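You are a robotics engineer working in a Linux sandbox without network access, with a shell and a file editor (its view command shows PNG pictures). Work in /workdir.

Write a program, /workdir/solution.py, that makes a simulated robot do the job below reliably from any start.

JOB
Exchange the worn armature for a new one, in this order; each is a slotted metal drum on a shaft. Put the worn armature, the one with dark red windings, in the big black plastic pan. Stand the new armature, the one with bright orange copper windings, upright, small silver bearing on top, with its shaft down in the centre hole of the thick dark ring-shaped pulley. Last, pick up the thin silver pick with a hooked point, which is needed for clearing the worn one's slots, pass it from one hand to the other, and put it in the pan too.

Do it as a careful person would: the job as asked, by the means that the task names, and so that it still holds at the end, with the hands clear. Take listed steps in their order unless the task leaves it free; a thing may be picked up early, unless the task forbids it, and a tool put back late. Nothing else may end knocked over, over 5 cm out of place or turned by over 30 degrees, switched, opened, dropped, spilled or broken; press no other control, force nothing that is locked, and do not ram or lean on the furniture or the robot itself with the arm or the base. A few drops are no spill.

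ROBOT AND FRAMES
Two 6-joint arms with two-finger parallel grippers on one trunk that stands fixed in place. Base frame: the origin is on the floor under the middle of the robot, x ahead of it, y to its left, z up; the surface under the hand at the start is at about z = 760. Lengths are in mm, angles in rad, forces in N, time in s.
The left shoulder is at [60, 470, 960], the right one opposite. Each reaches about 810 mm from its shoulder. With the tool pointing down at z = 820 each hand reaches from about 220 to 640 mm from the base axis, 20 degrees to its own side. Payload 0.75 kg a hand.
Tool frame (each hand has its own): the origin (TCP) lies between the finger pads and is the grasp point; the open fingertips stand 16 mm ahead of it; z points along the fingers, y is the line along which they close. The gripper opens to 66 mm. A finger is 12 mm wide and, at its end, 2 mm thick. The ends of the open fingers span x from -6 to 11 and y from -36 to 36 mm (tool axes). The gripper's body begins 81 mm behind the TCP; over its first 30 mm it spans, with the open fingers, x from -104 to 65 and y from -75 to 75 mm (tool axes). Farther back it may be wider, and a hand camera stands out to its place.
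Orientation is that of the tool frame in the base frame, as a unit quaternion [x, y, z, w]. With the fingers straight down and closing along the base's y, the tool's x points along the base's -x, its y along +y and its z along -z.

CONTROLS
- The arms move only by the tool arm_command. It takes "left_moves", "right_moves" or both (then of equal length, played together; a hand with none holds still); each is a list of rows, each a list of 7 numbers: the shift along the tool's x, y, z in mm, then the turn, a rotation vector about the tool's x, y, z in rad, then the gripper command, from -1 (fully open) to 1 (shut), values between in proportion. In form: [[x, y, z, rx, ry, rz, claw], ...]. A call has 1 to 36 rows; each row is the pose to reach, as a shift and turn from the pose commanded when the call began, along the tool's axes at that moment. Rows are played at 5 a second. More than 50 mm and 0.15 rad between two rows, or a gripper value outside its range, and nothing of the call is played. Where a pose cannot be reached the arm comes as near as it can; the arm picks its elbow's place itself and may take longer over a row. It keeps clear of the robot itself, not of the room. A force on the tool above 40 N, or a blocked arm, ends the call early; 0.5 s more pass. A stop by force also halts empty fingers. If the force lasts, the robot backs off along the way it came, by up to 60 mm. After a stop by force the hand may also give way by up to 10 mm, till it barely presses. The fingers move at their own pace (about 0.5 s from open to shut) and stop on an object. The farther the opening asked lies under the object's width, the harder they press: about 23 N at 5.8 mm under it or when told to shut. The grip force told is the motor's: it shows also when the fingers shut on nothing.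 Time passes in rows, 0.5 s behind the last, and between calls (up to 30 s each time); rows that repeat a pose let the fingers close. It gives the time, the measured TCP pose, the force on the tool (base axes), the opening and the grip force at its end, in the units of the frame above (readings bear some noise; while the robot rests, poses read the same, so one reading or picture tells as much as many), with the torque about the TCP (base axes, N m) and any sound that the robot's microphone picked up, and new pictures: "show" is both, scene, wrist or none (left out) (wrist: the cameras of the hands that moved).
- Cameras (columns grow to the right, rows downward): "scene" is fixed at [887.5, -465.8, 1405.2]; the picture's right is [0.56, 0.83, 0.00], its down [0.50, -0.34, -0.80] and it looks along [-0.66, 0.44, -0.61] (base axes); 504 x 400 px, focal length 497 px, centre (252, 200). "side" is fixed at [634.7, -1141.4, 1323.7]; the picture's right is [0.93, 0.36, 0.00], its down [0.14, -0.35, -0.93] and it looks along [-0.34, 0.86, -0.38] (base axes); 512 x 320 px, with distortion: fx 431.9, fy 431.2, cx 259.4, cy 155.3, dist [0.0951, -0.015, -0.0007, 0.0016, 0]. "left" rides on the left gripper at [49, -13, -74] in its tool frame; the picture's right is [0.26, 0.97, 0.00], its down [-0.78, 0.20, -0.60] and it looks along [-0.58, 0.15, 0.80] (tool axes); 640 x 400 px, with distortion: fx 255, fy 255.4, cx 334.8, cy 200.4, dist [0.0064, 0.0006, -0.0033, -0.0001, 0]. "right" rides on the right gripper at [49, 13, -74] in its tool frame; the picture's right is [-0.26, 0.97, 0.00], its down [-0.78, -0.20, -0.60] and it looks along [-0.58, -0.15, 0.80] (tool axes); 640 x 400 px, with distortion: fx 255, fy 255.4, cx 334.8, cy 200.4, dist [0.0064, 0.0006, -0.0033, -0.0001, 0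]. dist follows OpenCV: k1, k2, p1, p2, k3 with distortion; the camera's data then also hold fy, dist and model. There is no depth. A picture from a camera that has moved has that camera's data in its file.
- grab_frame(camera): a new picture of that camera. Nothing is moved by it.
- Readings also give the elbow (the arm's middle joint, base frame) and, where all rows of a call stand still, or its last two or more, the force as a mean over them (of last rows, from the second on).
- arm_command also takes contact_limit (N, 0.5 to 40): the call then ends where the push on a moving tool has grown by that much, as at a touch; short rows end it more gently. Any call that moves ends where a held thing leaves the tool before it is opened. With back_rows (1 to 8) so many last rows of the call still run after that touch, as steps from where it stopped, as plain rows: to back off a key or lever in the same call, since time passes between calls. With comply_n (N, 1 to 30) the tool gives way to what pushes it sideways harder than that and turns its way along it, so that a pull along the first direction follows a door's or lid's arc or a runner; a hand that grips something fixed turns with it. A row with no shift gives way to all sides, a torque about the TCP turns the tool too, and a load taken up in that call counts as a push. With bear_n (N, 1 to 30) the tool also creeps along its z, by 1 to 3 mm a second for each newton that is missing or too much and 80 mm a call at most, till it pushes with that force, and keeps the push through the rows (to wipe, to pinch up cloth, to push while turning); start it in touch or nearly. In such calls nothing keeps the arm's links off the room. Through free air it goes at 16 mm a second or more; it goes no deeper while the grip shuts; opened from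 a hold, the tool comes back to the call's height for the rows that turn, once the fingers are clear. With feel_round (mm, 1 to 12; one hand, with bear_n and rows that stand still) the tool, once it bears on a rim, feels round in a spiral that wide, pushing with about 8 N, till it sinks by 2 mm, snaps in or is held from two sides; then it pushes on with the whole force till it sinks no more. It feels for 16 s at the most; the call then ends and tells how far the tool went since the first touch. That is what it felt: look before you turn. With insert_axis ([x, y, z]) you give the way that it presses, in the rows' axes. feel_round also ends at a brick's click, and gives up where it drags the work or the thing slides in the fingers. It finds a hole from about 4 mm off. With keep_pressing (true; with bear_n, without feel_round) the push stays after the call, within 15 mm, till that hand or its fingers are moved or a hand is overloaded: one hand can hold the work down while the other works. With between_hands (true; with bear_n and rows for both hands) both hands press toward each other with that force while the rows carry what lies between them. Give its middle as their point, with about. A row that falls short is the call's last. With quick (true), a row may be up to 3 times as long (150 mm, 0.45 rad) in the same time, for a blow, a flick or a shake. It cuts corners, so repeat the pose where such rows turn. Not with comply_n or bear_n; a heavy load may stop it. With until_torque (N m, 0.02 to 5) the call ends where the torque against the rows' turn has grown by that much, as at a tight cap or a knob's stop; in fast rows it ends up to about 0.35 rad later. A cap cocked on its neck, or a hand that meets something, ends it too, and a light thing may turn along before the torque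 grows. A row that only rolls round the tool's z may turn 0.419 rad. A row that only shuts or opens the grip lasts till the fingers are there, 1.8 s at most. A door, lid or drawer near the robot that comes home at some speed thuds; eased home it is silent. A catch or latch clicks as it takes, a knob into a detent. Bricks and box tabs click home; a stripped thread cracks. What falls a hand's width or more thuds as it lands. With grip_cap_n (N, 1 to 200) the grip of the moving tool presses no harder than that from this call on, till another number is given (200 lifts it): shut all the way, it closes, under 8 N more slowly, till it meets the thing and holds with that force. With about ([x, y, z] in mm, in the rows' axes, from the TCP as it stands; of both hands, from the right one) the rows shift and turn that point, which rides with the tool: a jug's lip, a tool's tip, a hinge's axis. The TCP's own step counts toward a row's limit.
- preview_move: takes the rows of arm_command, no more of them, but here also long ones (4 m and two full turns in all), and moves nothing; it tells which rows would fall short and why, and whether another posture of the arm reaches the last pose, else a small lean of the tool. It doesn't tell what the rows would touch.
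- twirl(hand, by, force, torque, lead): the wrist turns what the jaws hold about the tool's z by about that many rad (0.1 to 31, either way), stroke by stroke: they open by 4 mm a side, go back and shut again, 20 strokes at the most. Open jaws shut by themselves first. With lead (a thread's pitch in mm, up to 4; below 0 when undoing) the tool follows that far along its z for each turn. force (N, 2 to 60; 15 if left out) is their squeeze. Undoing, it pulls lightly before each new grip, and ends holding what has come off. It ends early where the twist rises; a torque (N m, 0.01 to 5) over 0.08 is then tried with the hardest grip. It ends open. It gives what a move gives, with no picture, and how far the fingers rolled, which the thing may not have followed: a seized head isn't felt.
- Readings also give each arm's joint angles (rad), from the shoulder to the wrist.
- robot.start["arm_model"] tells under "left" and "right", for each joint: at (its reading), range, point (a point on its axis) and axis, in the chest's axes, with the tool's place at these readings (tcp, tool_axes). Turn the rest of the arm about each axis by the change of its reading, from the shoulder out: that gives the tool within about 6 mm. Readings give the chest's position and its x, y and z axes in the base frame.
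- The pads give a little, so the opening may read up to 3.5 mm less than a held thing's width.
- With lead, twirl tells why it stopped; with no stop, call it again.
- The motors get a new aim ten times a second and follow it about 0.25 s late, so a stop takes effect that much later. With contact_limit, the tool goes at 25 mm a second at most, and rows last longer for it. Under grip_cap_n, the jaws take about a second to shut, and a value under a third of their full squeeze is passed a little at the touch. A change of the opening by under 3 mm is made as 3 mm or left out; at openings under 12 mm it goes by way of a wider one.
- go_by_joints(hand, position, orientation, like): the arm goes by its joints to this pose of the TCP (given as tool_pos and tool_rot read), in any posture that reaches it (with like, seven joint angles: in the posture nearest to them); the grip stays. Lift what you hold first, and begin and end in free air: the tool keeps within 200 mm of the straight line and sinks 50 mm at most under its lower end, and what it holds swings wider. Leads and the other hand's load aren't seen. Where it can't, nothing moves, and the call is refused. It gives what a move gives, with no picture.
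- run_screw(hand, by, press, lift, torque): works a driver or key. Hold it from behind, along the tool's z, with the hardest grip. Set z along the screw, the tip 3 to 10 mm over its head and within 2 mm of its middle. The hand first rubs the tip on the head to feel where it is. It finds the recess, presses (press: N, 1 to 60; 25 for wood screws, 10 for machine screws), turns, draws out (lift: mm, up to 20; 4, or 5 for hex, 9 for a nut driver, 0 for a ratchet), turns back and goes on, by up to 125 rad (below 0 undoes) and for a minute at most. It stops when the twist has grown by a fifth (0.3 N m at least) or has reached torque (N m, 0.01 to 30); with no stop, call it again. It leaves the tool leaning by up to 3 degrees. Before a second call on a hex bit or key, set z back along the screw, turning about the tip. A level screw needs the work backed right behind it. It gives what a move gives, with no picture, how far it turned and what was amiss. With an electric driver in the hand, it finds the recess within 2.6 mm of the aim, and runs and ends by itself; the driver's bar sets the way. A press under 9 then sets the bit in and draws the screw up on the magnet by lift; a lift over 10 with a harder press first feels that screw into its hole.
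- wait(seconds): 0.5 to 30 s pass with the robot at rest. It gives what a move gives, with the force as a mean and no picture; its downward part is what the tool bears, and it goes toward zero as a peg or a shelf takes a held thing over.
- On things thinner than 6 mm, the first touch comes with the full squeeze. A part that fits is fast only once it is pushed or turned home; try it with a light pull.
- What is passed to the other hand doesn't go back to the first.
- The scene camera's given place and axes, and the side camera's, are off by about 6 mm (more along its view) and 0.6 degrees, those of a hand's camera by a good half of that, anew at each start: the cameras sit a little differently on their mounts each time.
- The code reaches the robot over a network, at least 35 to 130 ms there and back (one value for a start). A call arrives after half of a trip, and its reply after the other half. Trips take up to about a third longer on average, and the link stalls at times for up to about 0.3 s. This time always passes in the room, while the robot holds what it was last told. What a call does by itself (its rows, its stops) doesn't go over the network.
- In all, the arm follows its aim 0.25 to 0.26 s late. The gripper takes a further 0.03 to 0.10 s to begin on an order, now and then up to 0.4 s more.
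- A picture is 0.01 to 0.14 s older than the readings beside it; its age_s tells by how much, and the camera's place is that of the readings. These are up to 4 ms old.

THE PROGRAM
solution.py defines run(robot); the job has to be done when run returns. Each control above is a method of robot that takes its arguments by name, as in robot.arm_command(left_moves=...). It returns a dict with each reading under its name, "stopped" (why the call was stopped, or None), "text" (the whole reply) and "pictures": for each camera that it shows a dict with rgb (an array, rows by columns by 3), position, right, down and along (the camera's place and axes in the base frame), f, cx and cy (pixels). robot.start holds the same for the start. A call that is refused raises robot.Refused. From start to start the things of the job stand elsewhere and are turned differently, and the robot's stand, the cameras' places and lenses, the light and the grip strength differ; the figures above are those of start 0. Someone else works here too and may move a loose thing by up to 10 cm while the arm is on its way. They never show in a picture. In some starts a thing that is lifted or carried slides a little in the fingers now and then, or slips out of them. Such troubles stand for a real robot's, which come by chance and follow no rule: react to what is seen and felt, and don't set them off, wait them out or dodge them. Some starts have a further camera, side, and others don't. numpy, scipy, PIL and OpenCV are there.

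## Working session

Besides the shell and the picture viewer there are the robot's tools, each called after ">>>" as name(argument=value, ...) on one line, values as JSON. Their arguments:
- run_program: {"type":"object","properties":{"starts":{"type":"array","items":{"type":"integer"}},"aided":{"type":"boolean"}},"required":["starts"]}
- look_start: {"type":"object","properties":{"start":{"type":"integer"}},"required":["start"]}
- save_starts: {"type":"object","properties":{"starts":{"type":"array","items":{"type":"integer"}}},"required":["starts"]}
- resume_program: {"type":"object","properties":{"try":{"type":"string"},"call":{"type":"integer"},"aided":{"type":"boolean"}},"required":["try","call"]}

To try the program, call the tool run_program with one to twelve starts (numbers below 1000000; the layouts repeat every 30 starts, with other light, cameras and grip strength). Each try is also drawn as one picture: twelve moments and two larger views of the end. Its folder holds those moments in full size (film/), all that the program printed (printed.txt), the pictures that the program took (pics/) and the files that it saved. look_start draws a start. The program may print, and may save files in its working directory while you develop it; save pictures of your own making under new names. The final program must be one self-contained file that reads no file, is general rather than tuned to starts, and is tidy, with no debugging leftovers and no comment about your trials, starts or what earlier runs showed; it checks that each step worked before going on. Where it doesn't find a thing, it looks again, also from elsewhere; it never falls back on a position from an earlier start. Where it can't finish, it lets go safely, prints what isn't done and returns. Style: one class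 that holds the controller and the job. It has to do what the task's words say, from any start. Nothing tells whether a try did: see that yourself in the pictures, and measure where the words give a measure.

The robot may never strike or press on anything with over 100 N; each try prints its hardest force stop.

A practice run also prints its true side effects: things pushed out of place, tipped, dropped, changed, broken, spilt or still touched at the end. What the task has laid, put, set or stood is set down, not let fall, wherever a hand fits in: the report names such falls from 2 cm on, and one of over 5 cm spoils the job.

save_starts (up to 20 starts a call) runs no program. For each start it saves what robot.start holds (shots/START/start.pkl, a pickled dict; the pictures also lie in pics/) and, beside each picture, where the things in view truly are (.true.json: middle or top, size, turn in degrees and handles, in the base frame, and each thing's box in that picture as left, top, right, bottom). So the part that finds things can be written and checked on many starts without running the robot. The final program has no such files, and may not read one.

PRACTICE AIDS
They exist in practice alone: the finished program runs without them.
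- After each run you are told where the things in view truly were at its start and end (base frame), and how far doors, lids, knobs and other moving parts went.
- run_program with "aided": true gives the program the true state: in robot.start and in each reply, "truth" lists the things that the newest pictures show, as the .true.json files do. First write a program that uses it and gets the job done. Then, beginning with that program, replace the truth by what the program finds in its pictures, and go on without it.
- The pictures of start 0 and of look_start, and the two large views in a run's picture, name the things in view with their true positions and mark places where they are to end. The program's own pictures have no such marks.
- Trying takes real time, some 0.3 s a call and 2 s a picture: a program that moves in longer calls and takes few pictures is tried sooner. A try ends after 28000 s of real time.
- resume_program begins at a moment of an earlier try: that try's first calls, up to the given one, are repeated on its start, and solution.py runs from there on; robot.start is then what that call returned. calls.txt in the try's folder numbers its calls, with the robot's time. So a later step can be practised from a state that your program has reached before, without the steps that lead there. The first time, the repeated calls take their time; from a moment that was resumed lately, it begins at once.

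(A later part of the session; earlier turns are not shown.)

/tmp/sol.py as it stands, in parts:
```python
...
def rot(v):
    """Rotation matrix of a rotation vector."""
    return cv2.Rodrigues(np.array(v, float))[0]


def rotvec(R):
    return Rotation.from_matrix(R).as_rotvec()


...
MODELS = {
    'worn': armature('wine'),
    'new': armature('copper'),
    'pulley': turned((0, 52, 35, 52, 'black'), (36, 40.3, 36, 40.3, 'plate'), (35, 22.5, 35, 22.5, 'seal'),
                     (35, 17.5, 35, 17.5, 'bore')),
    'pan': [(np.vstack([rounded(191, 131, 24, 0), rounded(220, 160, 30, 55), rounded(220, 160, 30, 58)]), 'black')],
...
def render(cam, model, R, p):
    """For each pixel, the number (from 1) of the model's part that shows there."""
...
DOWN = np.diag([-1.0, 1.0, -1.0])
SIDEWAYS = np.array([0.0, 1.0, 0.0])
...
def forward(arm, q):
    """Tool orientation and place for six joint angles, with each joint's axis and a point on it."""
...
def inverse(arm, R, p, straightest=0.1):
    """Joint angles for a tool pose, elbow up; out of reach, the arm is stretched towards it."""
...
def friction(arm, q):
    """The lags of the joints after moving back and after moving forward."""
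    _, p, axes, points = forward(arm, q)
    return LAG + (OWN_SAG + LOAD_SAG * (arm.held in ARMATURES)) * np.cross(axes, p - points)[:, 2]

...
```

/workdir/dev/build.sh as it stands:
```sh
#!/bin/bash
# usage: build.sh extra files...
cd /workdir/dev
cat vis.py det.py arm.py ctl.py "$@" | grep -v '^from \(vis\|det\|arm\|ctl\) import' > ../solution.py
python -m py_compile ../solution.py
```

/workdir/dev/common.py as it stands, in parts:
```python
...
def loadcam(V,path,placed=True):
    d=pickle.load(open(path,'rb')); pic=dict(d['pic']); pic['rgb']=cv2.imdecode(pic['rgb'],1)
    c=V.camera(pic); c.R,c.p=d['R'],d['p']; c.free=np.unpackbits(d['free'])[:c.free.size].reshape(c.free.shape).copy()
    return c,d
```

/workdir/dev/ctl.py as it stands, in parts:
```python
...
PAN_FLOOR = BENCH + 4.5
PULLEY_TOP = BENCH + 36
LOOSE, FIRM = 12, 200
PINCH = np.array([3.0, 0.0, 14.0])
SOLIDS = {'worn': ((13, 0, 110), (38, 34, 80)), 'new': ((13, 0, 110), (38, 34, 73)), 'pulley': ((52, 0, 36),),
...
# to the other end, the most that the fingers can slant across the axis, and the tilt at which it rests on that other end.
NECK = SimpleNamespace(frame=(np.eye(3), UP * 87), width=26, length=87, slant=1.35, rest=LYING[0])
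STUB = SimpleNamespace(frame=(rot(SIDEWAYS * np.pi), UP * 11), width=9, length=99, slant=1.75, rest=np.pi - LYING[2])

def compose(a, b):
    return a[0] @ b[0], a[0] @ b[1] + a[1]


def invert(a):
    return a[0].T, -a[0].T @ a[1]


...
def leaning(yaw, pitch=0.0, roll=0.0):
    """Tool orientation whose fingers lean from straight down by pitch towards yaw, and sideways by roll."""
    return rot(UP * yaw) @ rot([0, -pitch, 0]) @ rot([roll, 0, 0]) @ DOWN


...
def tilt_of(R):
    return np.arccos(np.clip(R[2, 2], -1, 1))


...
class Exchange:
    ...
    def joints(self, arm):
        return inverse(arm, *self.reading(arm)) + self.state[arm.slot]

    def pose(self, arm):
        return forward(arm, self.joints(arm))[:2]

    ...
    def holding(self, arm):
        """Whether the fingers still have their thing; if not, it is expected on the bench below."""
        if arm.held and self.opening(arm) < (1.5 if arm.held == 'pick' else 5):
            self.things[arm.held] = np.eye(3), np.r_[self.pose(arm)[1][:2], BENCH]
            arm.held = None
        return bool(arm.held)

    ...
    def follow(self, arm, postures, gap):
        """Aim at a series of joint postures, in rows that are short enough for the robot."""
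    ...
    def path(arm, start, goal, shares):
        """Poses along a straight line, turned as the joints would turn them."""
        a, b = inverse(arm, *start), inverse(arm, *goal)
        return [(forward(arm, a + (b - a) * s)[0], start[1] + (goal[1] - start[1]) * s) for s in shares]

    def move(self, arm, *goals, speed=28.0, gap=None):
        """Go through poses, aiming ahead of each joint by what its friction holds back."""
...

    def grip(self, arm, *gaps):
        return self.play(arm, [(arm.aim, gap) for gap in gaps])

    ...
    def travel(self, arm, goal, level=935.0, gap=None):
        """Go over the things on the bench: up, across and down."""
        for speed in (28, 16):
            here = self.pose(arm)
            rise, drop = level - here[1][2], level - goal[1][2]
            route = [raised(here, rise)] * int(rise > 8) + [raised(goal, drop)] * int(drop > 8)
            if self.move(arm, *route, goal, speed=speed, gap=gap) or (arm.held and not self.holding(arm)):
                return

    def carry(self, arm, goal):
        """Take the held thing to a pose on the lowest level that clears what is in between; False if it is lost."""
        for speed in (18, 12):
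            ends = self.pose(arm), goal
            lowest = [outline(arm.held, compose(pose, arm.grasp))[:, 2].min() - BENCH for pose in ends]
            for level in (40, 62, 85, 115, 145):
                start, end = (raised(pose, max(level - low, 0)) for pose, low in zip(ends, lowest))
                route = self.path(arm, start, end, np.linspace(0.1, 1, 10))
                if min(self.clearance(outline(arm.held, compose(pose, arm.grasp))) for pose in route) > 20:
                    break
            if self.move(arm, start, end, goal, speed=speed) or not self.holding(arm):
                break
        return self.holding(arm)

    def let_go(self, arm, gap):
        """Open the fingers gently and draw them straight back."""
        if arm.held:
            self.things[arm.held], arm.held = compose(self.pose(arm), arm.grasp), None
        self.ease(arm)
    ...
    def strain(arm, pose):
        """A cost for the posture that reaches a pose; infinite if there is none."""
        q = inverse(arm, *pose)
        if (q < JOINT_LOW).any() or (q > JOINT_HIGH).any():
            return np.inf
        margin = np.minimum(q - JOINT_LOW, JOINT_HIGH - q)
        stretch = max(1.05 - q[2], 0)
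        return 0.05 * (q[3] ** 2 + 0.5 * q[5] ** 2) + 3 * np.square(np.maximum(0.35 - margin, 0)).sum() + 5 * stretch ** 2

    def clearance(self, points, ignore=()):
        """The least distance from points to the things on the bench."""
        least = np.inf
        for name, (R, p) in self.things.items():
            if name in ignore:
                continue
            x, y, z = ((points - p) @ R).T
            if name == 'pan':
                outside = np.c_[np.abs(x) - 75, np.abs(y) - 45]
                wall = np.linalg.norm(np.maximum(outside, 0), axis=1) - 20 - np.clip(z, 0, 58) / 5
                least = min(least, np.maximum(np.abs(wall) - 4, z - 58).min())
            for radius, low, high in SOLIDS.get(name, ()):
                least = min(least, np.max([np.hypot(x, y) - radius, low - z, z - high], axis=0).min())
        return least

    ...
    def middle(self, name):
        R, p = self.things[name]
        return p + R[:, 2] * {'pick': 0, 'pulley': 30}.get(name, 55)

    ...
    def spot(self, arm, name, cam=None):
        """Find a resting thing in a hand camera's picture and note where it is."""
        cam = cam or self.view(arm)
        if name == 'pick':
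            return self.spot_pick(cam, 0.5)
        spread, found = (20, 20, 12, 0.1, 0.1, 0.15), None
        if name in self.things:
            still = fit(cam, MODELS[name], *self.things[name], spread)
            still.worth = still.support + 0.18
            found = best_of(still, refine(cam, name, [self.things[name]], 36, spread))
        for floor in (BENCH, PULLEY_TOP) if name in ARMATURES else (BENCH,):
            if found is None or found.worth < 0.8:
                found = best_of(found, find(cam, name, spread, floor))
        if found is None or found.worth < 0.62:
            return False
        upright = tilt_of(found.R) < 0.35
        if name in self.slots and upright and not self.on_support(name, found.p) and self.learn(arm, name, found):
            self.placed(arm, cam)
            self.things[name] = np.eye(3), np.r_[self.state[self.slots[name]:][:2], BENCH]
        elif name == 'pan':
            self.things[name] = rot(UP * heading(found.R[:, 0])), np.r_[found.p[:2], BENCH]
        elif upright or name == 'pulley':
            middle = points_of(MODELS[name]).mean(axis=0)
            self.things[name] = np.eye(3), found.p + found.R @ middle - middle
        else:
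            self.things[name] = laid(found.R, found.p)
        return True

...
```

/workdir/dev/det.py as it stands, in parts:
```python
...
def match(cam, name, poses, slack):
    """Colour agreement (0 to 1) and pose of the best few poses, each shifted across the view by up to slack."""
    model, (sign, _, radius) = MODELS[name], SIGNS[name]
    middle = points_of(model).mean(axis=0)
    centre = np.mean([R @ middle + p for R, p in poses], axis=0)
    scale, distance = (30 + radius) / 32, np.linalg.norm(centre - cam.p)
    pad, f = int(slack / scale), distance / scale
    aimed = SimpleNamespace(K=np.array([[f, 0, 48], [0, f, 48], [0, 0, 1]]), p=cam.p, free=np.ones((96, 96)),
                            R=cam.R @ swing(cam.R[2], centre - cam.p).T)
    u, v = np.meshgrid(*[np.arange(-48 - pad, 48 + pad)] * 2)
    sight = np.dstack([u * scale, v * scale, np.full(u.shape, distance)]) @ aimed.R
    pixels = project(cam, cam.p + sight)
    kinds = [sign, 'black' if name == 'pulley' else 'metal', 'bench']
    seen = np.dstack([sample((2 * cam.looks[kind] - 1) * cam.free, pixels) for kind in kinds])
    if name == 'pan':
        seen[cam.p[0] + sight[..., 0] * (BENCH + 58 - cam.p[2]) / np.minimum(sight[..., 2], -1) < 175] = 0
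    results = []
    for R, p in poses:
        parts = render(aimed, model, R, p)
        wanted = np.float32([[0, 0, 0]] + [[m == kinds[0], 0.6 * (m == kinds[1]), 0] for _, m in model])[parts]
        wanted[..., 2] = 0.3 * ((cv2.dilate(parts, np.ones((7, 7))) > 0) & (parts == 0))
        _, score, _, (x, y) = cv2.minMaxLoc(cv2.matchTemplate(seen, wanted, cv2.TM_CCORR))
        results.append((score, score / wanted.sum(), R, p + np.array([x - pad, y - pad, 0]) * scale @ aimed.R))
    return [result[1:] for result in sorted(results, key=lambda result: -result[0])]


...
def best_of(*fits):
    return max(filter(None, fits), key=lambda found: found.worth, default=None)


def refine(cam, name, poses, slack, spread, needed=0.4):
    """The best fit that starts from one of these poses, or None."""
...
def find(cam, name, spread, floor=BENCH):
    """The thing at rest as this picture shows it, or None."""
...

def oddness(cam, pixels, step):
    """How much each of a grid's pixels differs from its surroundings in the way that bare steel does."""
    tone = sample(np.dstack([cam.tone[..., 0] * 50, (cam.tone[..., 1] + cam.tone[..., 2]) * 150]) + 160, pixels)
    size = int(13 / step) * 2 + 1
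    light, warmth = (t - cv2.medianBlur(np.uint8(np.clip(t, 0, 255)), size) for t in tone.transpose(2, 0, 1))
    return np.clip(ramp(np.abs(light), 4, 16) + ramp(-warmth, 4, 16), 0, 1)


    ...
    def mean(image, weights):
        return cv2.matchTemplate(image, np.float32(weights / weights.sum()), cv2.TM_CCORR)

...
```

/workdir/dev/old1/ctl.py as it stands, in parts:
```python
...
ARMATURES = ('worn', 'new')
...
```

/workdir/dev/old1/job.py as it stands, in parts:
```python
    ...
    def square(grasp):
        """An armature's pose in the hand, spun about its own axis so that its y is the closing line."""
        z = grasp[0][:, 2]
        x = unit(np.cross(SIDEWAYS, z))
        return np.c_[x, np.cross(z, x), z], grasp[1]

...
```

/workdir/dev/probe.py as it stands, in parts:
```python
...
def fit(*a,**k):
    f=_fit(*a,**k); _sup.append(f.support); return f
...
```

View /workdir/view/a.png

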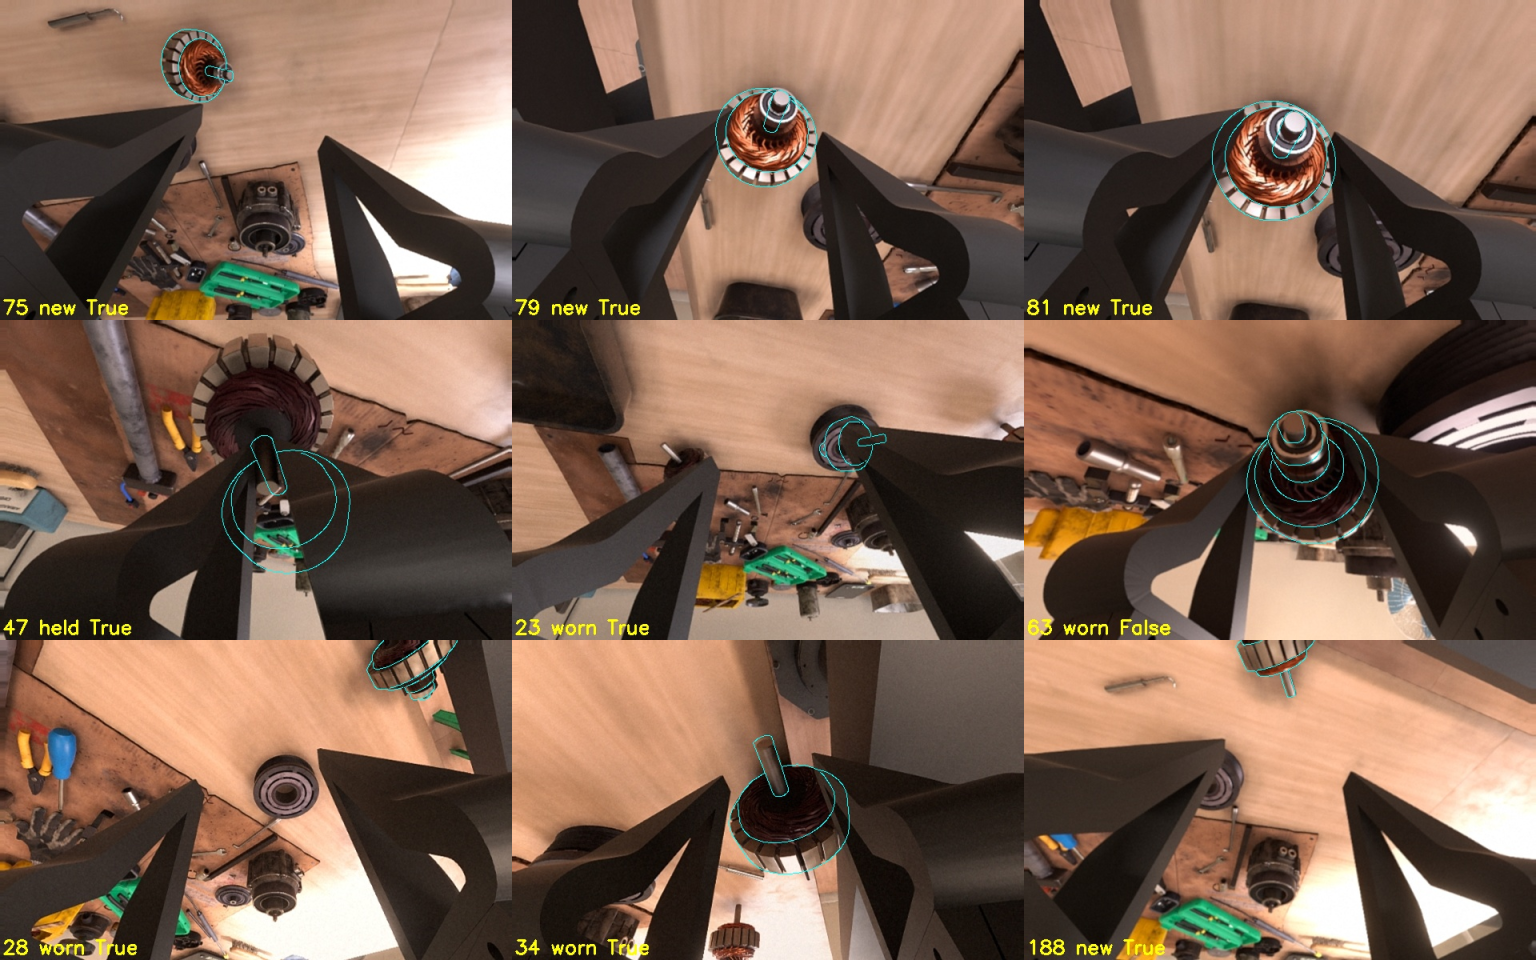

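View /workdir/runs/011_start18/film.png

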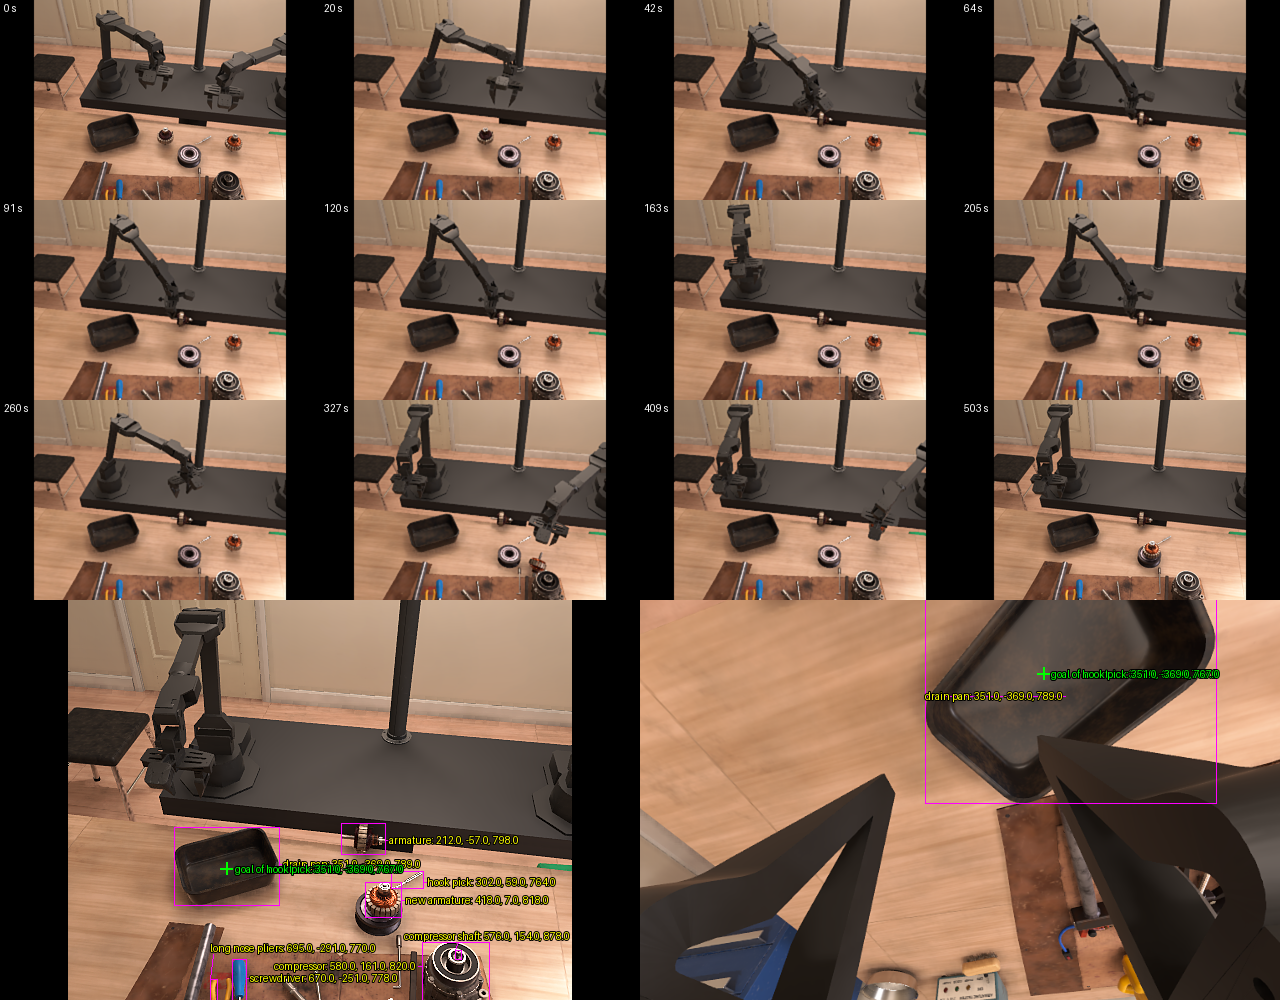

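```bash
cd /workdir/dev; cat > x_prev.py <<'E'
def run(robot):
    r=robot.start; print([k for k in r if 'left' not in k and 'right' not in k])
    def rd(r,a='right'): return Rotation.from_quat(r[a+'_tool_rot']).as_matrix(), np.array(r[a+'_tool_pos'],float)
    arm=SimpleNamespace(shoulder=np.array([60,-470,960.]),links=np.array([306,300,200.]),held='worn')
    R,p=rd(r); print(np.round(inverse(arm,R,p),2), r['right_joint angles'], r['right_ft_force'])
    goal=(R,p+[-60,-80,40])
    try:
        r=robot.go_by_joints(hand='right',position=list(goal[1]),orientation=list(Rotation.from_matrix(R).as_quat()))
        print('GBJ',r['stopped'],rd(r)[1]-goal[1],r['right_finger_gap'],r['t'],r['text'][-300:])
    except robot.Refused as e: print('refused',e)
    here=rd(r,'left'); first=True
    for name,Q,gap in (('closing x',leaning(-np.pi/2),44),('closing x',leaning(-np.pi/2),22),('closing y',leaning(0),44),('closing y flipped',leaning(np.pi*.8),44),('lean-y',leaning(-np.pi/2,0.8),44)):
        for x in (190,205,220,235,250):
            rows=[]
            for z in (950,*range(860,775,-5)):
                A,b=compose(invert(here),(Q,np.array([x,150.,z]))); rows.append([*b,*rotvec(A),1-gap/33])
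            o=robot.preview_move(left_moves=[[float(v) for v in w] for w in rows])
            print(name,gap,x,o['text'][:700 if first else 130].replace('\n',' | '), list(o) if first else ''); first=False
E
./build.sh x_prev.py
```

```text
(no output)
```

>>> resume_program(try="011_start17", call=37)

```text
start 17: the program ran to its end; ended at 73 s after 26 calls; force stops 1, the hardest at 40 N; side effects: armature is still touched; picture: runs/012_start17/film.png
truly, at the start (base frame, mm): armature middle [423.0, -33.0, 815.0], turned -174.0 degrees; drain pan middle [360.0, -277.0, 789.0], turned 143.0 degrees; new armature middle [271.0, 190.0, 815.0], turned -12.0 degrees; pulley bore top [420.0, 100.0, 763.0], turned -90.0 degrees; hook pick middle [317.0, 5.0, 764.0], turned -62.0 degrees; new armature bearing middle [271.0, 190.0, 859.0], turned to -0.0 degrees (shut 0.0, open 360.0); armature bearing middle [423.0, -33.0, 859.0], turned to -0.0 degrees (shut 0.0, open 360.0); slot wedge middle [393.0, -16.0, 814.0], turned -174.0 degrees; pulley middle [420.0, 100.0, 778.0], turned -90.0 degrees; slot wedge middle [400.0, -8.0, 814.0], turned -174.0 degrees; pulley bearing middle [420.0, 100.0, 781.0], turned to -0.0 degrees (shut 0.0, open 360.0); compressor shaft middle [576.0, 254.0, 878.0], turned to -0.0 degrees (shut 0.0, open 360.0); socket wrench middle [534.0, 150.0, 768.0], turned 4.0 degrees; compressor middle [580.0, 261.0, 820.0], turned -90.0 degrees; cold chisel middle [629.0, 184.0, 770.0], turned 1.0 degrees; screwdriver middle [670.0, -151.0, 778.0], turned 17.0 degrees
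truly, at the end (base frame, mm): armature middle [475.0, -22.0, 815.0], turned 53.0 degrees; drain pan middle [360.0, -277.0, 789.0], turned 143.0 degrees; new armature middle [271.0, 190.0, 815.0], turned -12.0 degrees; pulley bore top [420.0, 100.0, 763.0], turned -90.0 degrees; hook pick middle [317.0, 5.0, 764.0], turned -62.0 degrees; slot wedge middle [476.0, 12.0, 815.0], turned 53.0 degrees; slot wedge middle [465.0, 11.0, 815.0], turned 53.0 degrees; slot wedge middle [455.0, 6.0, 816.0], turned 53.0 degrees; slot wedge middle [495.0, -50.0, 816.0], turned 53.0 degrees; slot wedge middle [447.0, -1.0, 817.0], turned 53.0 degrees; slot wedge middle [485.0, -55.0, 817.0], turned 53.0 degrees; slot wedge middle [442.0, -11.0, 817.0], turned 53.0 degrees; slot wedge middle [475.0, -56.0, 818.0], turned 53.0 degrees; slot wedge middle [441.0, -21.0, 818.0], turned 53.0 degrees; slot wedge middle [454.0, -50.0, 818.0], turned 53.0 degrees; armature bearing middle [473.0, -24.0, 771.0], turned to -4.0 degrees (shut 0.0, open 360.0)
truly, parts that move: new armature bearing turns from 0 (shut) to 360 (open) degrees: -0 at the start, -0 to -0 on the way, -0 at the end; armature bearing turns from 0 (shut) to 360 (open) degrees: -0 at the start, -4 to -0 on the way, -4 at the end; pulley bearing turns from 0 (shut) to 360 (open) degrees: -0 at the start, -0 to -0 on the way, -0 at the end; compressor shaft turns from 0 (shut) to 360 (open) degrees: -0 at the start, -0 to -0 on the way, -0 at the end
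 meet the robot's body; sho 
closing x 44 220 left hand would fall short: row 10, 11, 12, 13, 14, 15, 16, 17, 18 (row 10: the arm would meet the robot's body; short by 4.0 mm a 
closing x 44 235 every row is in reach 
closing x 44 250 every row is in reach 
closing x 22 190 left hand would fall short: row 5, 6, 7, 8, 9, 10, 11, 12, 13, 14, 15, 16, 17, 18 (row 5: the arm would meet the robot's body; sho 
closing x 22 205 left hand would fall short: row 5, 6, 7, 8, 9, 10, 11, 12, 13, 14, 15, 16, 17, 18 (row 5: the arm would meet the robot's body; sho 
closing x 22 220 left hand would fall short: row 10, 11, 12, 13, 14, 15, 16, 17, 18 (row 10: the arm would meet the robot's body; short by 4.0 mm a 
closing x 22 235 every row is in reach 
closing x 22 250 every row is in reach 
closing y 44 190 left hand would fall short: row 12, 13, 14, 15, 16, 17, 18 (row 12: the arm would meet the robot's body; short by 5.0 mm and 0.0 r 
closing y 44 205 every row is in reach 
closing y 44 220 every row is in reach 
closing y 44 235 every row is in reach 
closing y 44 250 every row is in reach 
closing y flipped 44 190 left hand would fall short: row 1, 2, 3, 4, 5, 6, 7, 8, 9, 10, 11, 12, 13, 14, 15, 16, 17, 18 (row 1: joint 6 at its end (1 is at  
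closing y flipped 44 205 left hand would fall short: row 1, 2, 3, 4, 5, 6, 7, 8, 9, 10, 11, 12, 13, 14, 15, 16, 17, 18 (row 1: joint 6 at its end (1 is at  
closing y flipped 44 220 left hand would fall short: row 1, 2, 3, 4, 5, 6, 7, 8, 9, 10, 11, 12, 13, 14, 15, 16, 17, 18 (row 1: joint 6 at its end (1 is at  
closing y flipped 44 235 left hand would fall short: row 1, 2, 3, 4, 5, 6, 7, 8, 9, 10, 11, 12, 13, 14, 15, 16, 17, 18 (row 1: joint 6 at its end (1 is at  
closing y flipped 44 250 left hand would fall short: row 1, 2, 3, 4, 5, 6, 7, 8, 9, 10, 11, 12, 13, 14, 15, 16, 17, 18 (row 1: joint 6 at its end (1 is at  
lean-y 44 190 left hand would fall short: row 4, 5, 6, 7, 8, 9, 10, 11, 12, 13, 14, 15, 16, 17, 18 (row 4: the arm would meet the robot's body;  
lean-y 44 205 left hand would fall short: row 4, 5, 6, 7, 8, 9, 10, 11, 12, 13, 14, 15, 16, 17, 18 (row 4: the arm would meet the robot's body;  
lean-y 44 220 left hand would fall short: row 8, 9, 10, 11, 12, 13, 14, 15, 16, 17, 18 (row 8: the arm would meet the robot's body; short by 8.0 
lean-y 44 235 left hand would fall short: row 16, 17, 18 (row 16: the arm would meet the robot's body; short by 7.0 mm and 0.0 rad; no clear pos 
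lean-y 44 250 every row is in reach
```

```bash
cd /workdir/dev; head -c 2600 ../runs/012_start17/printed.txt
```

```text
['stopped', 'text', 't', 'chest position', 'chest axes', 'taken', 'pictures', 'arm_model']
[ 0.86  1.03  0.65 -0.13  1.03  0.2 ] [0.855, 0.836, 0.0, 0.848, -0.127, 1.031, 0.197] [-20.2, -22.4, -6.2]
GBJ stopped (right hand): the force on the tool passed its limit at 40 N (the readings are from after the stop); the commanded pose is now the measured one [ 44.3  56.9 -61.9] 9.5 71.0 chest position: [0.2, 0.0, 959.9]
chest axes: [[1.0, -0.0001, -0.0001], [0.0001, 1.0, 0.0], [0.0001, 0.0, 1.0]]
stops so far: 1, the hardest at 40 N
stopped (right hand): the force on the tool passed its limit at 40 N (the readings are from after the stop); the commanded pose is now the measured one
closing x 44 190 left hand would fall short: row 5, 6, 7, 8, 9, 10, 11, 12, 13, 14, 15, 16, 17, 18 (row 5: the arm would meet the robot's body; short by 7.0 mm and 0.0 rad; no clear posture reaches the last pose from here) ['stopped', 'text', 'left hand would fall short', 'pictures']
closing x 44 205 left hand would fall short: row 5, 6, 7, 8, 9, 10, 11, 12, 13, 14, 15, 16, 17, 18 (row 5: the arm would meet the robot's body; sho 
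closing x 44 220 left hand would fall short: row 10, 11, 12, 13, 14, 15, 16, 17, 18 (row 10: the arm would meet the robot's body; short by 4.0 mm a 
closing x 44 235 every row is in reach 
closing x 44 250 every row is in reach 
closing x 22 190 left hand would fall short: row 5, 6, 7, 8, 9, 10, 11, 12, 13, 14, 15, 16, 17, 18 (row 5: the arm would meet the robot's body; sho 
closing x 22 205 left hand would fall short: row 5, 6, 7, 8, 9, 10, 11, 12, 13, 14, 15, 16, 17, 18 (row 5: the arm would meet the robot's body; sho 
closing x 22 220 left hand would fall short: row 10, 11, 12, 13, 14, 15, 16, 17, 18 (row 10: the arm would meet the robot's body; short by 4.0 mm a 
closing x 22 235 every row is in reach 
closing x 22 250 every row is in reach 
closing y 44 190 left hand would fall short: row 12, 13, 14, 15, 16, 17, 18 (row 12: the arm would meet the robot's body; short by 5.0 mm and 0.0 r 
closing y 44 205 every row is in reach 
closing y 44 220 every row is in reach 
closing y 44 235 every row is in reach 
closing y 44 250 every row is in reach 
closing y flipped 44 190 left hand would fall short: row 1, 2, 3, 4, 5, 6, 7, 8, 9, 10, 11, 12, 13, 14, 15, 16, 17, 18 (row 1: joint 6 at its end (1 is at  
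closing y flipped 44 205 left hand would fall short: row 1, 2, 3, 4, 5, 6, 7, 8, 9, 10, 11, 12, 13, 14, 15, 16, 17, 18 (row 1: joint 6 at its end (1 is at  
closing y flipped 44 220 left hand would fall short: row 1, 2, 3, 4, 5, 6, 7, 8, 9, 10, 11, 12, 13, 14
```

```bash
cd /workdir/dev; cat > t21.py <<'E'
from dbg import *
import ctl as V, sys, time, re
def flipped(R,p): return R@V.rot([0,np.pi,0]), p+R[:,2]*108
spread=(20, 20, 12, 0.1, 0.1, 0.15)
for run in sorted(glob.glob('../runs/01[01]*')):
  seen=set()
  for l in open(run+'/trace.txt'):
    m=re.match(r'\[(\d+) t\d+\] spot#(\d+) (\w) (worn|new) True \[(.*?)\] tilt (\d+) az (-?\d+) .*true \[(.*?)\] tilt (\d+)',l)
    if not m or int(m[9])<20: continue
    c,d=loadcam(V,run+'/cam%03d.pkl'%int(m[1])); mid=np.array(m[5].split(),float); R=V.rot(V.UP*np.radians(int(m[7])))@V.rot([0,np.radians(int(m[6])),0]); p=mid-55*R[:,2]
    key=(m[4],m[9],int(np.linalg.norm(c.p-mid)/25))
    if key in seen: continue
    seen.add(key)
    a=V.fit(c,V.MODELS[m[4]],R,p,spread); b=V.fit(c,V.MODELS[m[4]],*flipped(a.R,a.p),spread)
    def ends(f): 
        k=np.isin(f.found[:,7],(0,5,6,7)); w=f.found[k,6]/(1+(f.found[k,5]/0.7)**2); return '%.2f/%d'%(w.mean() if k.any() else 0,k.sum())
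    print(run[8:],m[2],m[4],'d%d'%np.linalg.norm(c.p-mid),'est',m[6],'true',m[9],'s %.2f %s  flip %.2f %s'%(a.support,ends(a),b.support,ends(b)),'<<<' if b.support>a.support-0.03 else '')
E
python t21.py
```

```text
010_start10 14 worn d237 est 53 true 53 s 0.51 0.40/87  flip 0.48 0.21/75 
010_start11 14 worn d247 est 54 true 53 s 0.56 0.43/85  flip 0.50 0.17/72 
010_start12 14 worn d245 est 53 true 53 s 0.54 0.38/85  flip 0.54 0.26/71 <<<
010_start12 22 new d271 est 123 true 125 s 0.71 0.63/70  flip 0.55 0.24/81 
010_start12 23 new d192 est 126 true 125 s 0.58 0.53/104  flip 0.43 0.21/82 
010_start12 24 new d151 est 126 true 125 s 0.53 0.51/125  flip 0.47 0.37/77 
010_start12 25 new d123 est 125 true 125 s 0.49 0.48/166  flip 0.44 0.26/86 
010_start12 30 new d254 est 118 true 118 s 0.54 0.43/90  flip 0.46 0.26/75 
010_start12 32 new d247 est 118 true 118 s 0.59 0.55/101  flip 0.50 0.29/92 
010_start12 33 new d190 est 120 true 118 s 0.54 0.57/108  flip 0.45 0.34/86 
010_start12 34 new d153 est 119 true 118 s 0.57 0.59/127  flip 0.47 0.38/75 
010_start13 14 worn d249 est 53 true 53 s 0.66 0.51/83  flip 0.56 0.14/72 
010_start9 14 worn d245 est 54 true 53 s 0.66 0.57/85  flip 0.55 0.18/69 
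010_start9 35 worn d250 est 53 true 53 s 0.66 0.55/81  flip 0.60 0.23/69 
011_start14 9 worn d254 est 130 true 132 s 0.66 0.57/59  flip 0.44 0.15/78 
011_start14 10 worn d194 est 130 true 132 s 0.66 0.63/55  flip 0.43 0.14/92 
011_start14 11 worn d150 est 130 true 132 s 0.58 0.62/71  flip 0.41 0.12/117 
011_start14 12 worn d114 est 130 true 132 s 0.53 0.55/91  flip 0.35 0.10/153 
011_start14 16 worn d248 est 123 true 124 s 0.60 0.29/78  flip 0.51 0.11/89 
011_start14 23 new d283 est 125 true 53 s 0.60 0.30/34  flip 0.62 0.61/68 <<<
011_start14 24 new d206 est 125 true 53 s 0.59 0.37/44  flip 0.54 0.55/94 
011_start14 25 new d165 est 125 true 53 s 0.61 0.40/51  flip 0.53 0.49/128 
011_start14 26 new d136 est 125 true 53 s 0.53 0.45/60  flip 0.51 0.34/151 <<<
011_start14 27 new d248 est 122 true 53 s 0.54 0.42/65  flip 0.63 0.69/86 <<<
011_start14 43 new d250 est 122 true 53 s 0.54 0.37/63  flip 0.62 0.68/83 <<<
011_start14 48 new d197 est 53 true 53 s 0.67 0.59/105  flip 0.60 0.32/50 
011_start15 8 worn d300 est 122 true 124 s 0.61 0.43/28  flip 0.56 0.20/62 
011_start15 9 worn d187 est 121 true 124 s 0.72 0.68/59  flip 0.48 0.16/97 
011_start15 10 worn d141 est 121 true 124 s 0.66 0.69/76  flip 0.40 0.13/121 
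011_start15 11 worn d109 est 122 true 124 s 0.49 0.45/97  flip 0.33 0.11/174 
011_start15 15 worn d247 est 122 true 124 s 0.57 0.35/71  flip 0.47 0.15/84 
011_start15 22 new d303 est 117 true 118 s 0.59 0.40/27  flip 0.54 0.26/60 
011_start15 23 new d204 est 116 true 118 s 0.53 0.29/47  flip 0.43 0.13/94 
011_start15 24 new d165 est 118 true 118 s 0.50 0.38/54  flip 0.36 0.20/122 
011_start15 25 new d136 est 118 true 118 s 0.49 0.43/65  flip 0.36 0.19/158 
011_start15 27 new d249 est 89 true 90 s 0.70 0.73/91  flip 0.45 0.17/100 
011_start15 28 new d180 est 90 true 90 s 0.47 0.43/103  flip 0.45 0.32/57 <<<
011_start15 29 new d134 est 91 true 90 s 0.54 0.43/127  flip 0.43 0.23/73 
011_start15 30 new d103 est 89 true 90 s 0.47 0.32/157  flip 0.51 0.45/90 <<<
011_start16 9 worn d255 est 123 true 125 s 0.59 0.56/73  flip 0.42 0.19/83 
011_start16 10 worn d185 est 123 true 125 s 0.65 0.69/58  flip 0.41 0.12/94 
011_start16 11 worn d138 est 123 true 125 s 0.57 0.61/77  flip 0.39 0.11/127 
011_start16 12 worn d102 est 123 true 125 s 0.51 0.54/101  flip 0.30 0.11/192 
011_start16 16 worn d249 est 123 true 124 s 0.55 0.43/81  flip 0.45 0.20/88 
011_start16 23 new d271 est 88 true 90 s 0.57 0.54/92  flip 0.44 0.23/76 
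011_start16 24 new d189 est 91 true 90 s 0.55 0.58/102  flip 0.52 0.29/70 
011_start16 25 new d149 est 90 true 90 s 0.48 0.46/133  flip 0.47 0.31/70 <<<
011_start16 26 new d120 est 90 true 90 s 0.42 0.39/178  flip 0.44 0.29/85 <<<
011_start17 8 worn d318 est 126 true 115 s 0.43 0.55/18  flip 0.38 0.28/59 
011_start17 9 worn d213 est 124 true 115 s 0.43 0.45/29  flip 0.35 0.21/97 
011_start17 10 worn d171 est 123 true 115 s 0.50 0.42/31  flip 0.41 0.25/123 
011_start17 11 worn d141 est 123 true 115 s 0.43 0.20/37  flip 0.38 0.19/150 
011_start17 15 worn d365 est 91 true 90 s 0.50 0.50/60  flip 0.52 0.55/32 <<<
011_start17 16 worn d188 est 91 true 90 s 0.51 0.42/108  flip 0.44 0.24/54 
011_start17 17 worn d157 est 91 true 90 s 0.46 0.42/132  flip 0.44 0.32/62 <<<
011_start17 20 worn d255 est 91 true 90 s 0.49 0.47/85  flip 0.46 0.34/64 
011_start17 33 worn d128 est 94 true 90 s 0.42 0.41/171  flip 0.39 0.31/72 
011_start17 38 worn d270 est 125 true 125 s 0.64 0.52/84  flip 0.39 0.13/93 
011_start17 39 worn d166 est 125 true 125 s 0.72 0.65/52  flip 0.43 0.09/83 
011_start17 40 worn d128 est 124 true 125 s 0.70 0.70/59  flip 0.50 0.06/88 
011_start17 41 worn d91 est 124 true 125 s 0.63 0.69/72  flip 0.44 0.13/110 
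011_start17 45 worn d249 est 122 true 124 s 0.70 0.54/65  flip 0.53 0.16/85 
011_start17 53 new d264 est 78 true 79 s 0.75 0.51/28  flip 0.55 0.13/43 
011_start17 54 new d164 est 80 true 79 s 0.52 0.51/110  flip 0.47 0.49/61 
011_start17 55 new d140 est 81 true 79 s 0.46 0.34/127  flip 0.48 0.30/71 <<<
011_start17 58 new d170 est 81 true 80 s 0.51 0.51/107  flip 0.47 0.46/59 
011_start17 60 new d252 est 81 true 80 s 0.53 0.38/100  flip 0.46 0.21/81 
011_start17 62 new d144 est 84 true 80 s 0.44 0.41/124  flip 0.44 0.42/70 <<<
011_start17 64 new d255 est 80 true 81 s 0.55 0.42/97  flip 0.44 0.24/80 
011_start17 65 new d168 est 83 true 81 s 0.48 0.47/105  flip 0.47 0.42/60 <<<
011_start17 67 new d254 est 81 true 82 s 0.55 0.42/98  flip 0.44 0.21/80 
011_start17 68 new d170 est 83 true 82 s 0.50 0.45/107  flip 0.45 0.34/59 
011_start17 70 new d254 est 82 true 83 s 0.56 0.49/104  flip 0.47 0.27/82 
011_start17 71 new d168 est 84 true 84 s 0.50 0.46/109  flip 0.47 0.39/60 
011_start17 72 new d143 est 85 true 84 s 0.44 0.40/125  flip 0.48 0.24/70 <<<
011_start17 74 new d254 est 84 true 86 s 0.62 0.53/106  flip 0.51 0.25/86 
011_start17 75 new d168 est 88 true 87 s 0.48 0.42/107  flip 0.55 0.33/60 <<<
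011_start17 77 new d250 est 87 true 90 s 0.59 0.47/101  flip 0.53 0.21/89 
011_start17 78 new d171 est 88 true 90 s 0.53 0.30/60  flip 0.49 0.33/106 
011_start18 9 worn d308 est 90 true 90 s 0.75 0.63/46  flip 0.51 0.26/17 
011_start18 10 worn d186 est 88 true 90 s 0.68 0.61/79  flip 0.46 0.31/107 
011_start18 11 worn d151 est 87 true 90 s 0.60 0.54/67  flip 0.46 0.27/122 
011_start18 12 worn d138 est 85 true 90 s 0.46 0.37/73  flip 0.34 0.18/135 
011_start18 14 worn d244 est 90 true 90 s 0.69 0.70/92  flip 0.49 0.26/102 
011_start18 56 new d323 est 123 true 124 s 0.75 0.68/20  flip 0.58 0.19/58 
011_start18 57 new d210 est 123 true 124 s 0.59 0.38/45  flip 0.51 0.23/94 
011_start18 58 new d168 est 124 true 124 s 0.58 0.40/52  flip 0.41 0.16/122 
011_start18 59 new d139 est 124 true 124 s 0.55 0.35/61  flip 0.38 0.16/158 
011_start18 61 new d253 est 90 true 90 s 0.61 0.60/88  flip 0.39 0.22/100 
011_start18 62 new d183 est 94 true 90 s 0.53 0.43/100  flip 0.52 0.27/57 <<<
011_start18 63 new d138 est 94 true 90 s 0.49 0.45/130  flip 0.41 0.25/73 
011_start18 72 new d104 est 90 true 90 s 0.45 0.31/157  flip 0.46 0.25/91 <<<
011_start19 8 worn d325 est 126 true 90 s 0.57 0.78/9  flip 0.57 0.82/6 <<<
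011_start19 12 worn d247 est 88 true 90 s 0.67 0.58/77  flip 0.48 0.19/94 
011_start19 13 worn d192 est 86 true 90 s 0.57 0.37/60  flip 0.42 0.13/98 
011_start19 14 worn d149 est 85 true 90 s 0.51 0.28/68  flip 0.39 0.15/133 
011_start19 19 worn d252 est 54 true 53 s 0.59 0.50/79  flip 0.59 0.35/39 <<<
011_start19 20 worn d191 est 54 true 53 s 0.56 0.44/110  flip 0.56 0.40/49 <<<
011_start19 21 worn d149 est 55 true 53 s 0.41 0.31/142  flip 0.44 0.29/62 <<<
011_start19 22 worn d118 est 55 true 53 s 0.49 0.42/188  flip 0.58 0.44/66 <<<
011_start19 26 worn d150 est 55 true 53 s 0.47 0.37/141  flip 0.49 0.32/61 <<<
011_start19 44 new d304 est 123 true 125 s 0.67 0.41/25  flip 0.59 0.20/61 
011_start19 45 new d203 est 121 true 125 s 0.55 0.30/46  flip 0.50 0.23/95 
011_start19 46 new d166 est 123 true 125 s 0.53 0.36/50  flip 0.45 0.17/126 
011_start19 47 new d136 est 124 true 125 s 0.55 0.46/57  flip 0.47 0.21/158 
011_start19 49 new d248 est 90 true 90 s 0.65 0.64/89  flip 0.50 0.17/108 
011_start19 50 new d172 est 91 true 90 s 0.65 0.54/108  flip 0.65 0.45/59 <<<
011_start19 51 new d129 est 90 true 90 s 0.59 0.53/125  flip 0.55 0.32/72 
011_start19 52 new d97 est 90 true 90 s 0.52 0.39/112  flip 0.53 0.24/77 <<<
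```

```bash
cd /workdir/dev; cat > t22.py <<'E'
from dbg import *
import ctl as V, sys, time, re
from ctl import *
spread=(3, 1.5, 3, 0.03, 0.1, 0.03)
for run in sorted(glob.glob('../runs/01[01]*')):
  for l in open(run+'/trace.txt'):
    m=re.match(r'\[(\d+) t\d+\] HELD#(\d+) .* s(\S+)>(\S+) true \[(.*?)\] tilt (\d+)',l)
    if not m or float(m[3])>0.3: continue
    n=int(m[1]); n-=not os.path.exists(run+'/cam%03d.pkl'%n)
    c,d=loadcam(V,run+'/cam%03d.pkl'%n); c.R,c.p=d['mount'][0].T,d['mount'][1]
    end=NECK if d['gap']>18 else STUB; model=MODELS[d['held']]; res=[]; t0=time.time()
    for angle in np.arange(-1.7,1.7,0.1):
        R = rot(SIDEWAYS * (angle + np.pi))
        for across, down in ((0, 0), (-4, 0), (4, 0), (0, 6), (0, 12)):
            f=fit(c,model,*compose((R, PINCH + R @ [across, 0, -down]), invert(end.frame)),spread,(5,3,2,2,1.5)); res.append(f)
    def show(f):
        parts=render(c,model,f.R,f.p); w=np.isin(parts,(2,4,5))&(c.free>0); col=c.looks['wine' if d['held']=='worn' else 'copper'][w].mean() if w.any() else 0
        return 'tilt %3d s%.2f n%3d c%.2f'%(np.degrees(tilt_of(d['tool'][0]@f.R)),f.support,len(f.found),col)
    print(run[8:],m[2],d['held'],'true',m[6],'|',show(max(res,key=lambda f:f.support)),'|',show(max(res,key=lambda f:(f.support-.25)*len(f.found))),'%.0fs'%(time.time()-t0))
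E
python t22.py
```

```text
010_start12 26 new true 123 | tilt 121 s0.57 n206 c0.66 | tilt 121 s0.57 n206 c0.66 3s
010_start12 27 new true 81 | tilt  79 s0.51 n262 c0.87 | tilt  79 s0.51 n262 c0.87 3s
010_start12 28 new true 81 | tilt  79 s0.51 n264 c0.86 | tilt  79 s0.51 n264 c0.86 2s
011_start14 13 worn true 165 | tilt 162 s0.53 n325 c0.80 | tilt 162 s0.53 n327 c0.80 2s
011_start15 12 worn true 173 | tilt 172 s0.56 n314 c0.77 | tilt 172 s0.56 n314 c0.77 2s
011_start15 26 new true 174 | tilt 173 s0.66 n265 c0.77 | tilt 173 s0.66 n265 c0.77 2s
011_start15 31 new true 16 | tilt  18 s0.51 n381 c0.88 | tilt  15 s0.51 n407 c0.88 3s
011_start15 33 new true 45 | tilt  45 s0.54 n380 c0.95 | tilt  45 s0.54 n380 c0.95 3s
011_start15 34 new true 44 | tilt  43 s0.51 n409 c0.87 | tilt  43 s0.51 n409 c0.87 3s
011_start16 13 worn true 168 | tilt 166 s0.48 n339 c0.79 | tilt 166 s0.48 n339 c0.79 2s
011_start17 12 worn true 179 | tilt 176 s0.42 n314 c0.80 | tilt 176 s0.42 n314 c0.80 2s
011_start17 34 worn true 42 | tilt  44 s0.43 n353 c0.79 | tilt  44 s0.43 n353 c0.79 2s
011_start17 42 worn true 168 | tilt 166 s0.54 n309 c0.71 | tilt 166 s0.54 n309 c0.71 2s
011_start18 60 new true 164 | tilt 164 s0.51 n239 c0.78 | tilt 164 s0.51 n239 c0.78 2s
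011_start18 73 new true 23 | tilt  22 s0.60 n383 c0.93 | tilt  22 s0.60 n383 c0.93 2s
011_start19 16 worn true 167 | tilt  85 s0.46 n 33 c0.03 | tilt 163 s0.37 n316 c0.75 2s
011_start19 33 worn true 31 | tilt  31 s0.60 n391 c0.88 | tilt  31 s0.60 n391 c0.88 3s
011_start19 48 new true 167 | tilt 166 s0.70 n263 c0.78 | tilt 166 s0.70 n267 c0.78 2s
011_start19 53 new true 23 | tilt  23 s0.58 n397 c0.82 | tilt  23 s0.58 n397 c0.82 3s
```

```bash
cd /workdir/dev; python - <<'E'
c=open('ctl.py').read()
def rep(a,b):
    global c
    assert a in c,a
    c=c.replace(a,b)
rep('''        return 0.05 * (q[3] ** 2 + 0.5 * q[5] ** 2) + 3 * np.square(np.maximum(0.35 - margin, 0)).sum() + 5 * stretch ** 2''',
'''        return 0.05 * (q[3] ** 2 + 0.5 * q[5] ** 2) + 3 * np.square(np.maximum(0.35 - margin, 0)).sum() + 60 * stretch ** 3''')
rep('''    def grip(self''','''    def draw_in(self, arm):
        """Bend a stretched arm one joint at a time: together, their frictions read as a force that stops it."""
        q, shares = self.joints(arm), np.linspace(0, 1, 10)[:, None]
        if q[2] < 1:
            back, ahead = friction(arm, q)
            lifting = q + shares * [0, -0.21, 0, 0, 0, 0]
            bending = lifting[-1] + shares * [0, 0, 0.33, 0, 0, 0]
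            self.follow(arm, [*(lifting + back), *(bending + ahead)], arm.gap)

    def grip(self''')
rep('''            if self.move(arm, *route, goal, speed=speed, gap=gap) or (arm.held and not self.holding(arm)):
                return
''','''            if self.move(arm, *route, goal, speed=speed, gap=gap) or (arm.held and not self.holding(arm)):
                return
''')
rep('''        """Take the held thing to a pose on the lowest level that clears what is in between; False if it is lost."""
        for speed in (18, 12):
''','''        """Take the held thing to a pose on the lowest level that clears what is in between; False if that fails."""
        for speed in (18, 12, 12):
''')
rep('''            if self.move(arm, start, end, goal, speed=speed) or not self.holding(arm):
                break
        return self.holding(arm)
''','''            self.move(arm, start, end, goal, speed=speed)
            if not self.holding(arm) or np.linalg.norm(self.pose(arm)[1] - goal[1]) < 25:
                return bool(arm.held)
            self.draw_in(arm)
            if not self.holding(arm):
                break
        return False
''')
rep('''        least = np.inf
        for name, (R, p) in self.things.items():''','''        least = np.maximum(points[:, 0] - PLATE_FRONT, points[:, 2] - PLATE_TOP).min()
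        for name, (R, p) in self.things.items():''')
rep('''PULLEY_TOP = BENCH + 36
''','''PULLEY_TOP = BENCH + 36
PLATE_FRONT, PLATE_TOP = 181.0, 838.0
''')
rep('''        if name in self.things:
            still = fit(cam, MODELS[name], *self.things[name], spread)
            still.worth = still.support + 0.18
            found = best_of(still, refine(cam, name, [self.things[name]], 36, spread))
        for floor in (BENCH, PULLEY_TOP) if name in ARMATURES else (BENCH,):
            if found is None or found.worth < 0.8:
                found = best_of(found, find(cam, name, spread, floor))
        if found is None or found.worth < 0.62:
            return False
        upright = tilt_of(found.R) < 0.35
''','''        close = name in ARMATURES and name in self.things and np.linalg.norm(self.middle(name) - cam.p) < 215
        if name in self.things:
            found = refine(cam, name, [self.things[name]], 36, spread)
        if close:
            still = fit(cam, MODELS[name], *self.things[name], spread)
            still.worth = still.support + 0.2
            found = best_of(found, still)
        for floor in (BENCH, PULLEY_TOP) if name in ARMATURES else (BENCH,):
            if not close and (found is None or found.worth < 0.8):
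                found = best_of(found, find(cam, name, spread, floor))
        if found is None or found.worth < 0.62:
            return False
        if name in ARMATURES and not close:
            found = right_way_round(cam, name, found, spread)
        upright = tilt_of(found.R) < 0.35
''')
rep('''width=26, length=87''','''width=26, gap=44, length=87''')
rep('''width=9, length=99''','''width=9, gap=30, length=99''')
open('ctl.py','w').write(c)
c=open('det.py').read()
rep('''        results.append((score, score / wanted.sum(), R''','''        results.append((score, score / max(wanted.sum(), 1), R''')
rep('''def oddness(''','''def right_way_round(cam, name, found, spread):
    """An armature's drum fits either way; its thin ends decide."""
    def ends(option):
        *_, offset, weight, _ = option.found[np.isin(option.found[:, 7], (0, 5, 6, 7))].T
        return (weight / (1 + np.square(offset / 0.7)) - 0.3).sum()

    twin = fit(cam, MODELS[name], found.R @ rot([0, np.pi, 0]), found.p + 108 * found.R[:, 2], spread)
    return twin if twin.support > 0.4 and ends(twin) > ends(found) + 4 else found


def oddness(''')
open('det.py','w').write(c)
E
cat > x_draw.py <<'E'
def experiment(s):
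    a=s.right; a.held='worn'; a.gap=0; a.end=STUB
    a.grasp=compose((leaning(0)@DOWN@rot(SIDEWAYS*np.pi),PINCH),invert(STUB.frame))
    q=s.joints(a); a.aim=forward(a,q+friction(a,q)[0])[:2]
    print(q, s.reply['right_ft_force'])
    s.draw_in(a); print(s.joints(a), s.reply['stopped'], s.pose(a)[1], s.reply['right_ft_force'])
    print(s.move(a,(leaning(0.3),np.array([380,-280,965.])),speed=18), s.reply['stopped'])
E
./build.sh job.py probe.py x_draw.py
```

```text
(no output)
```

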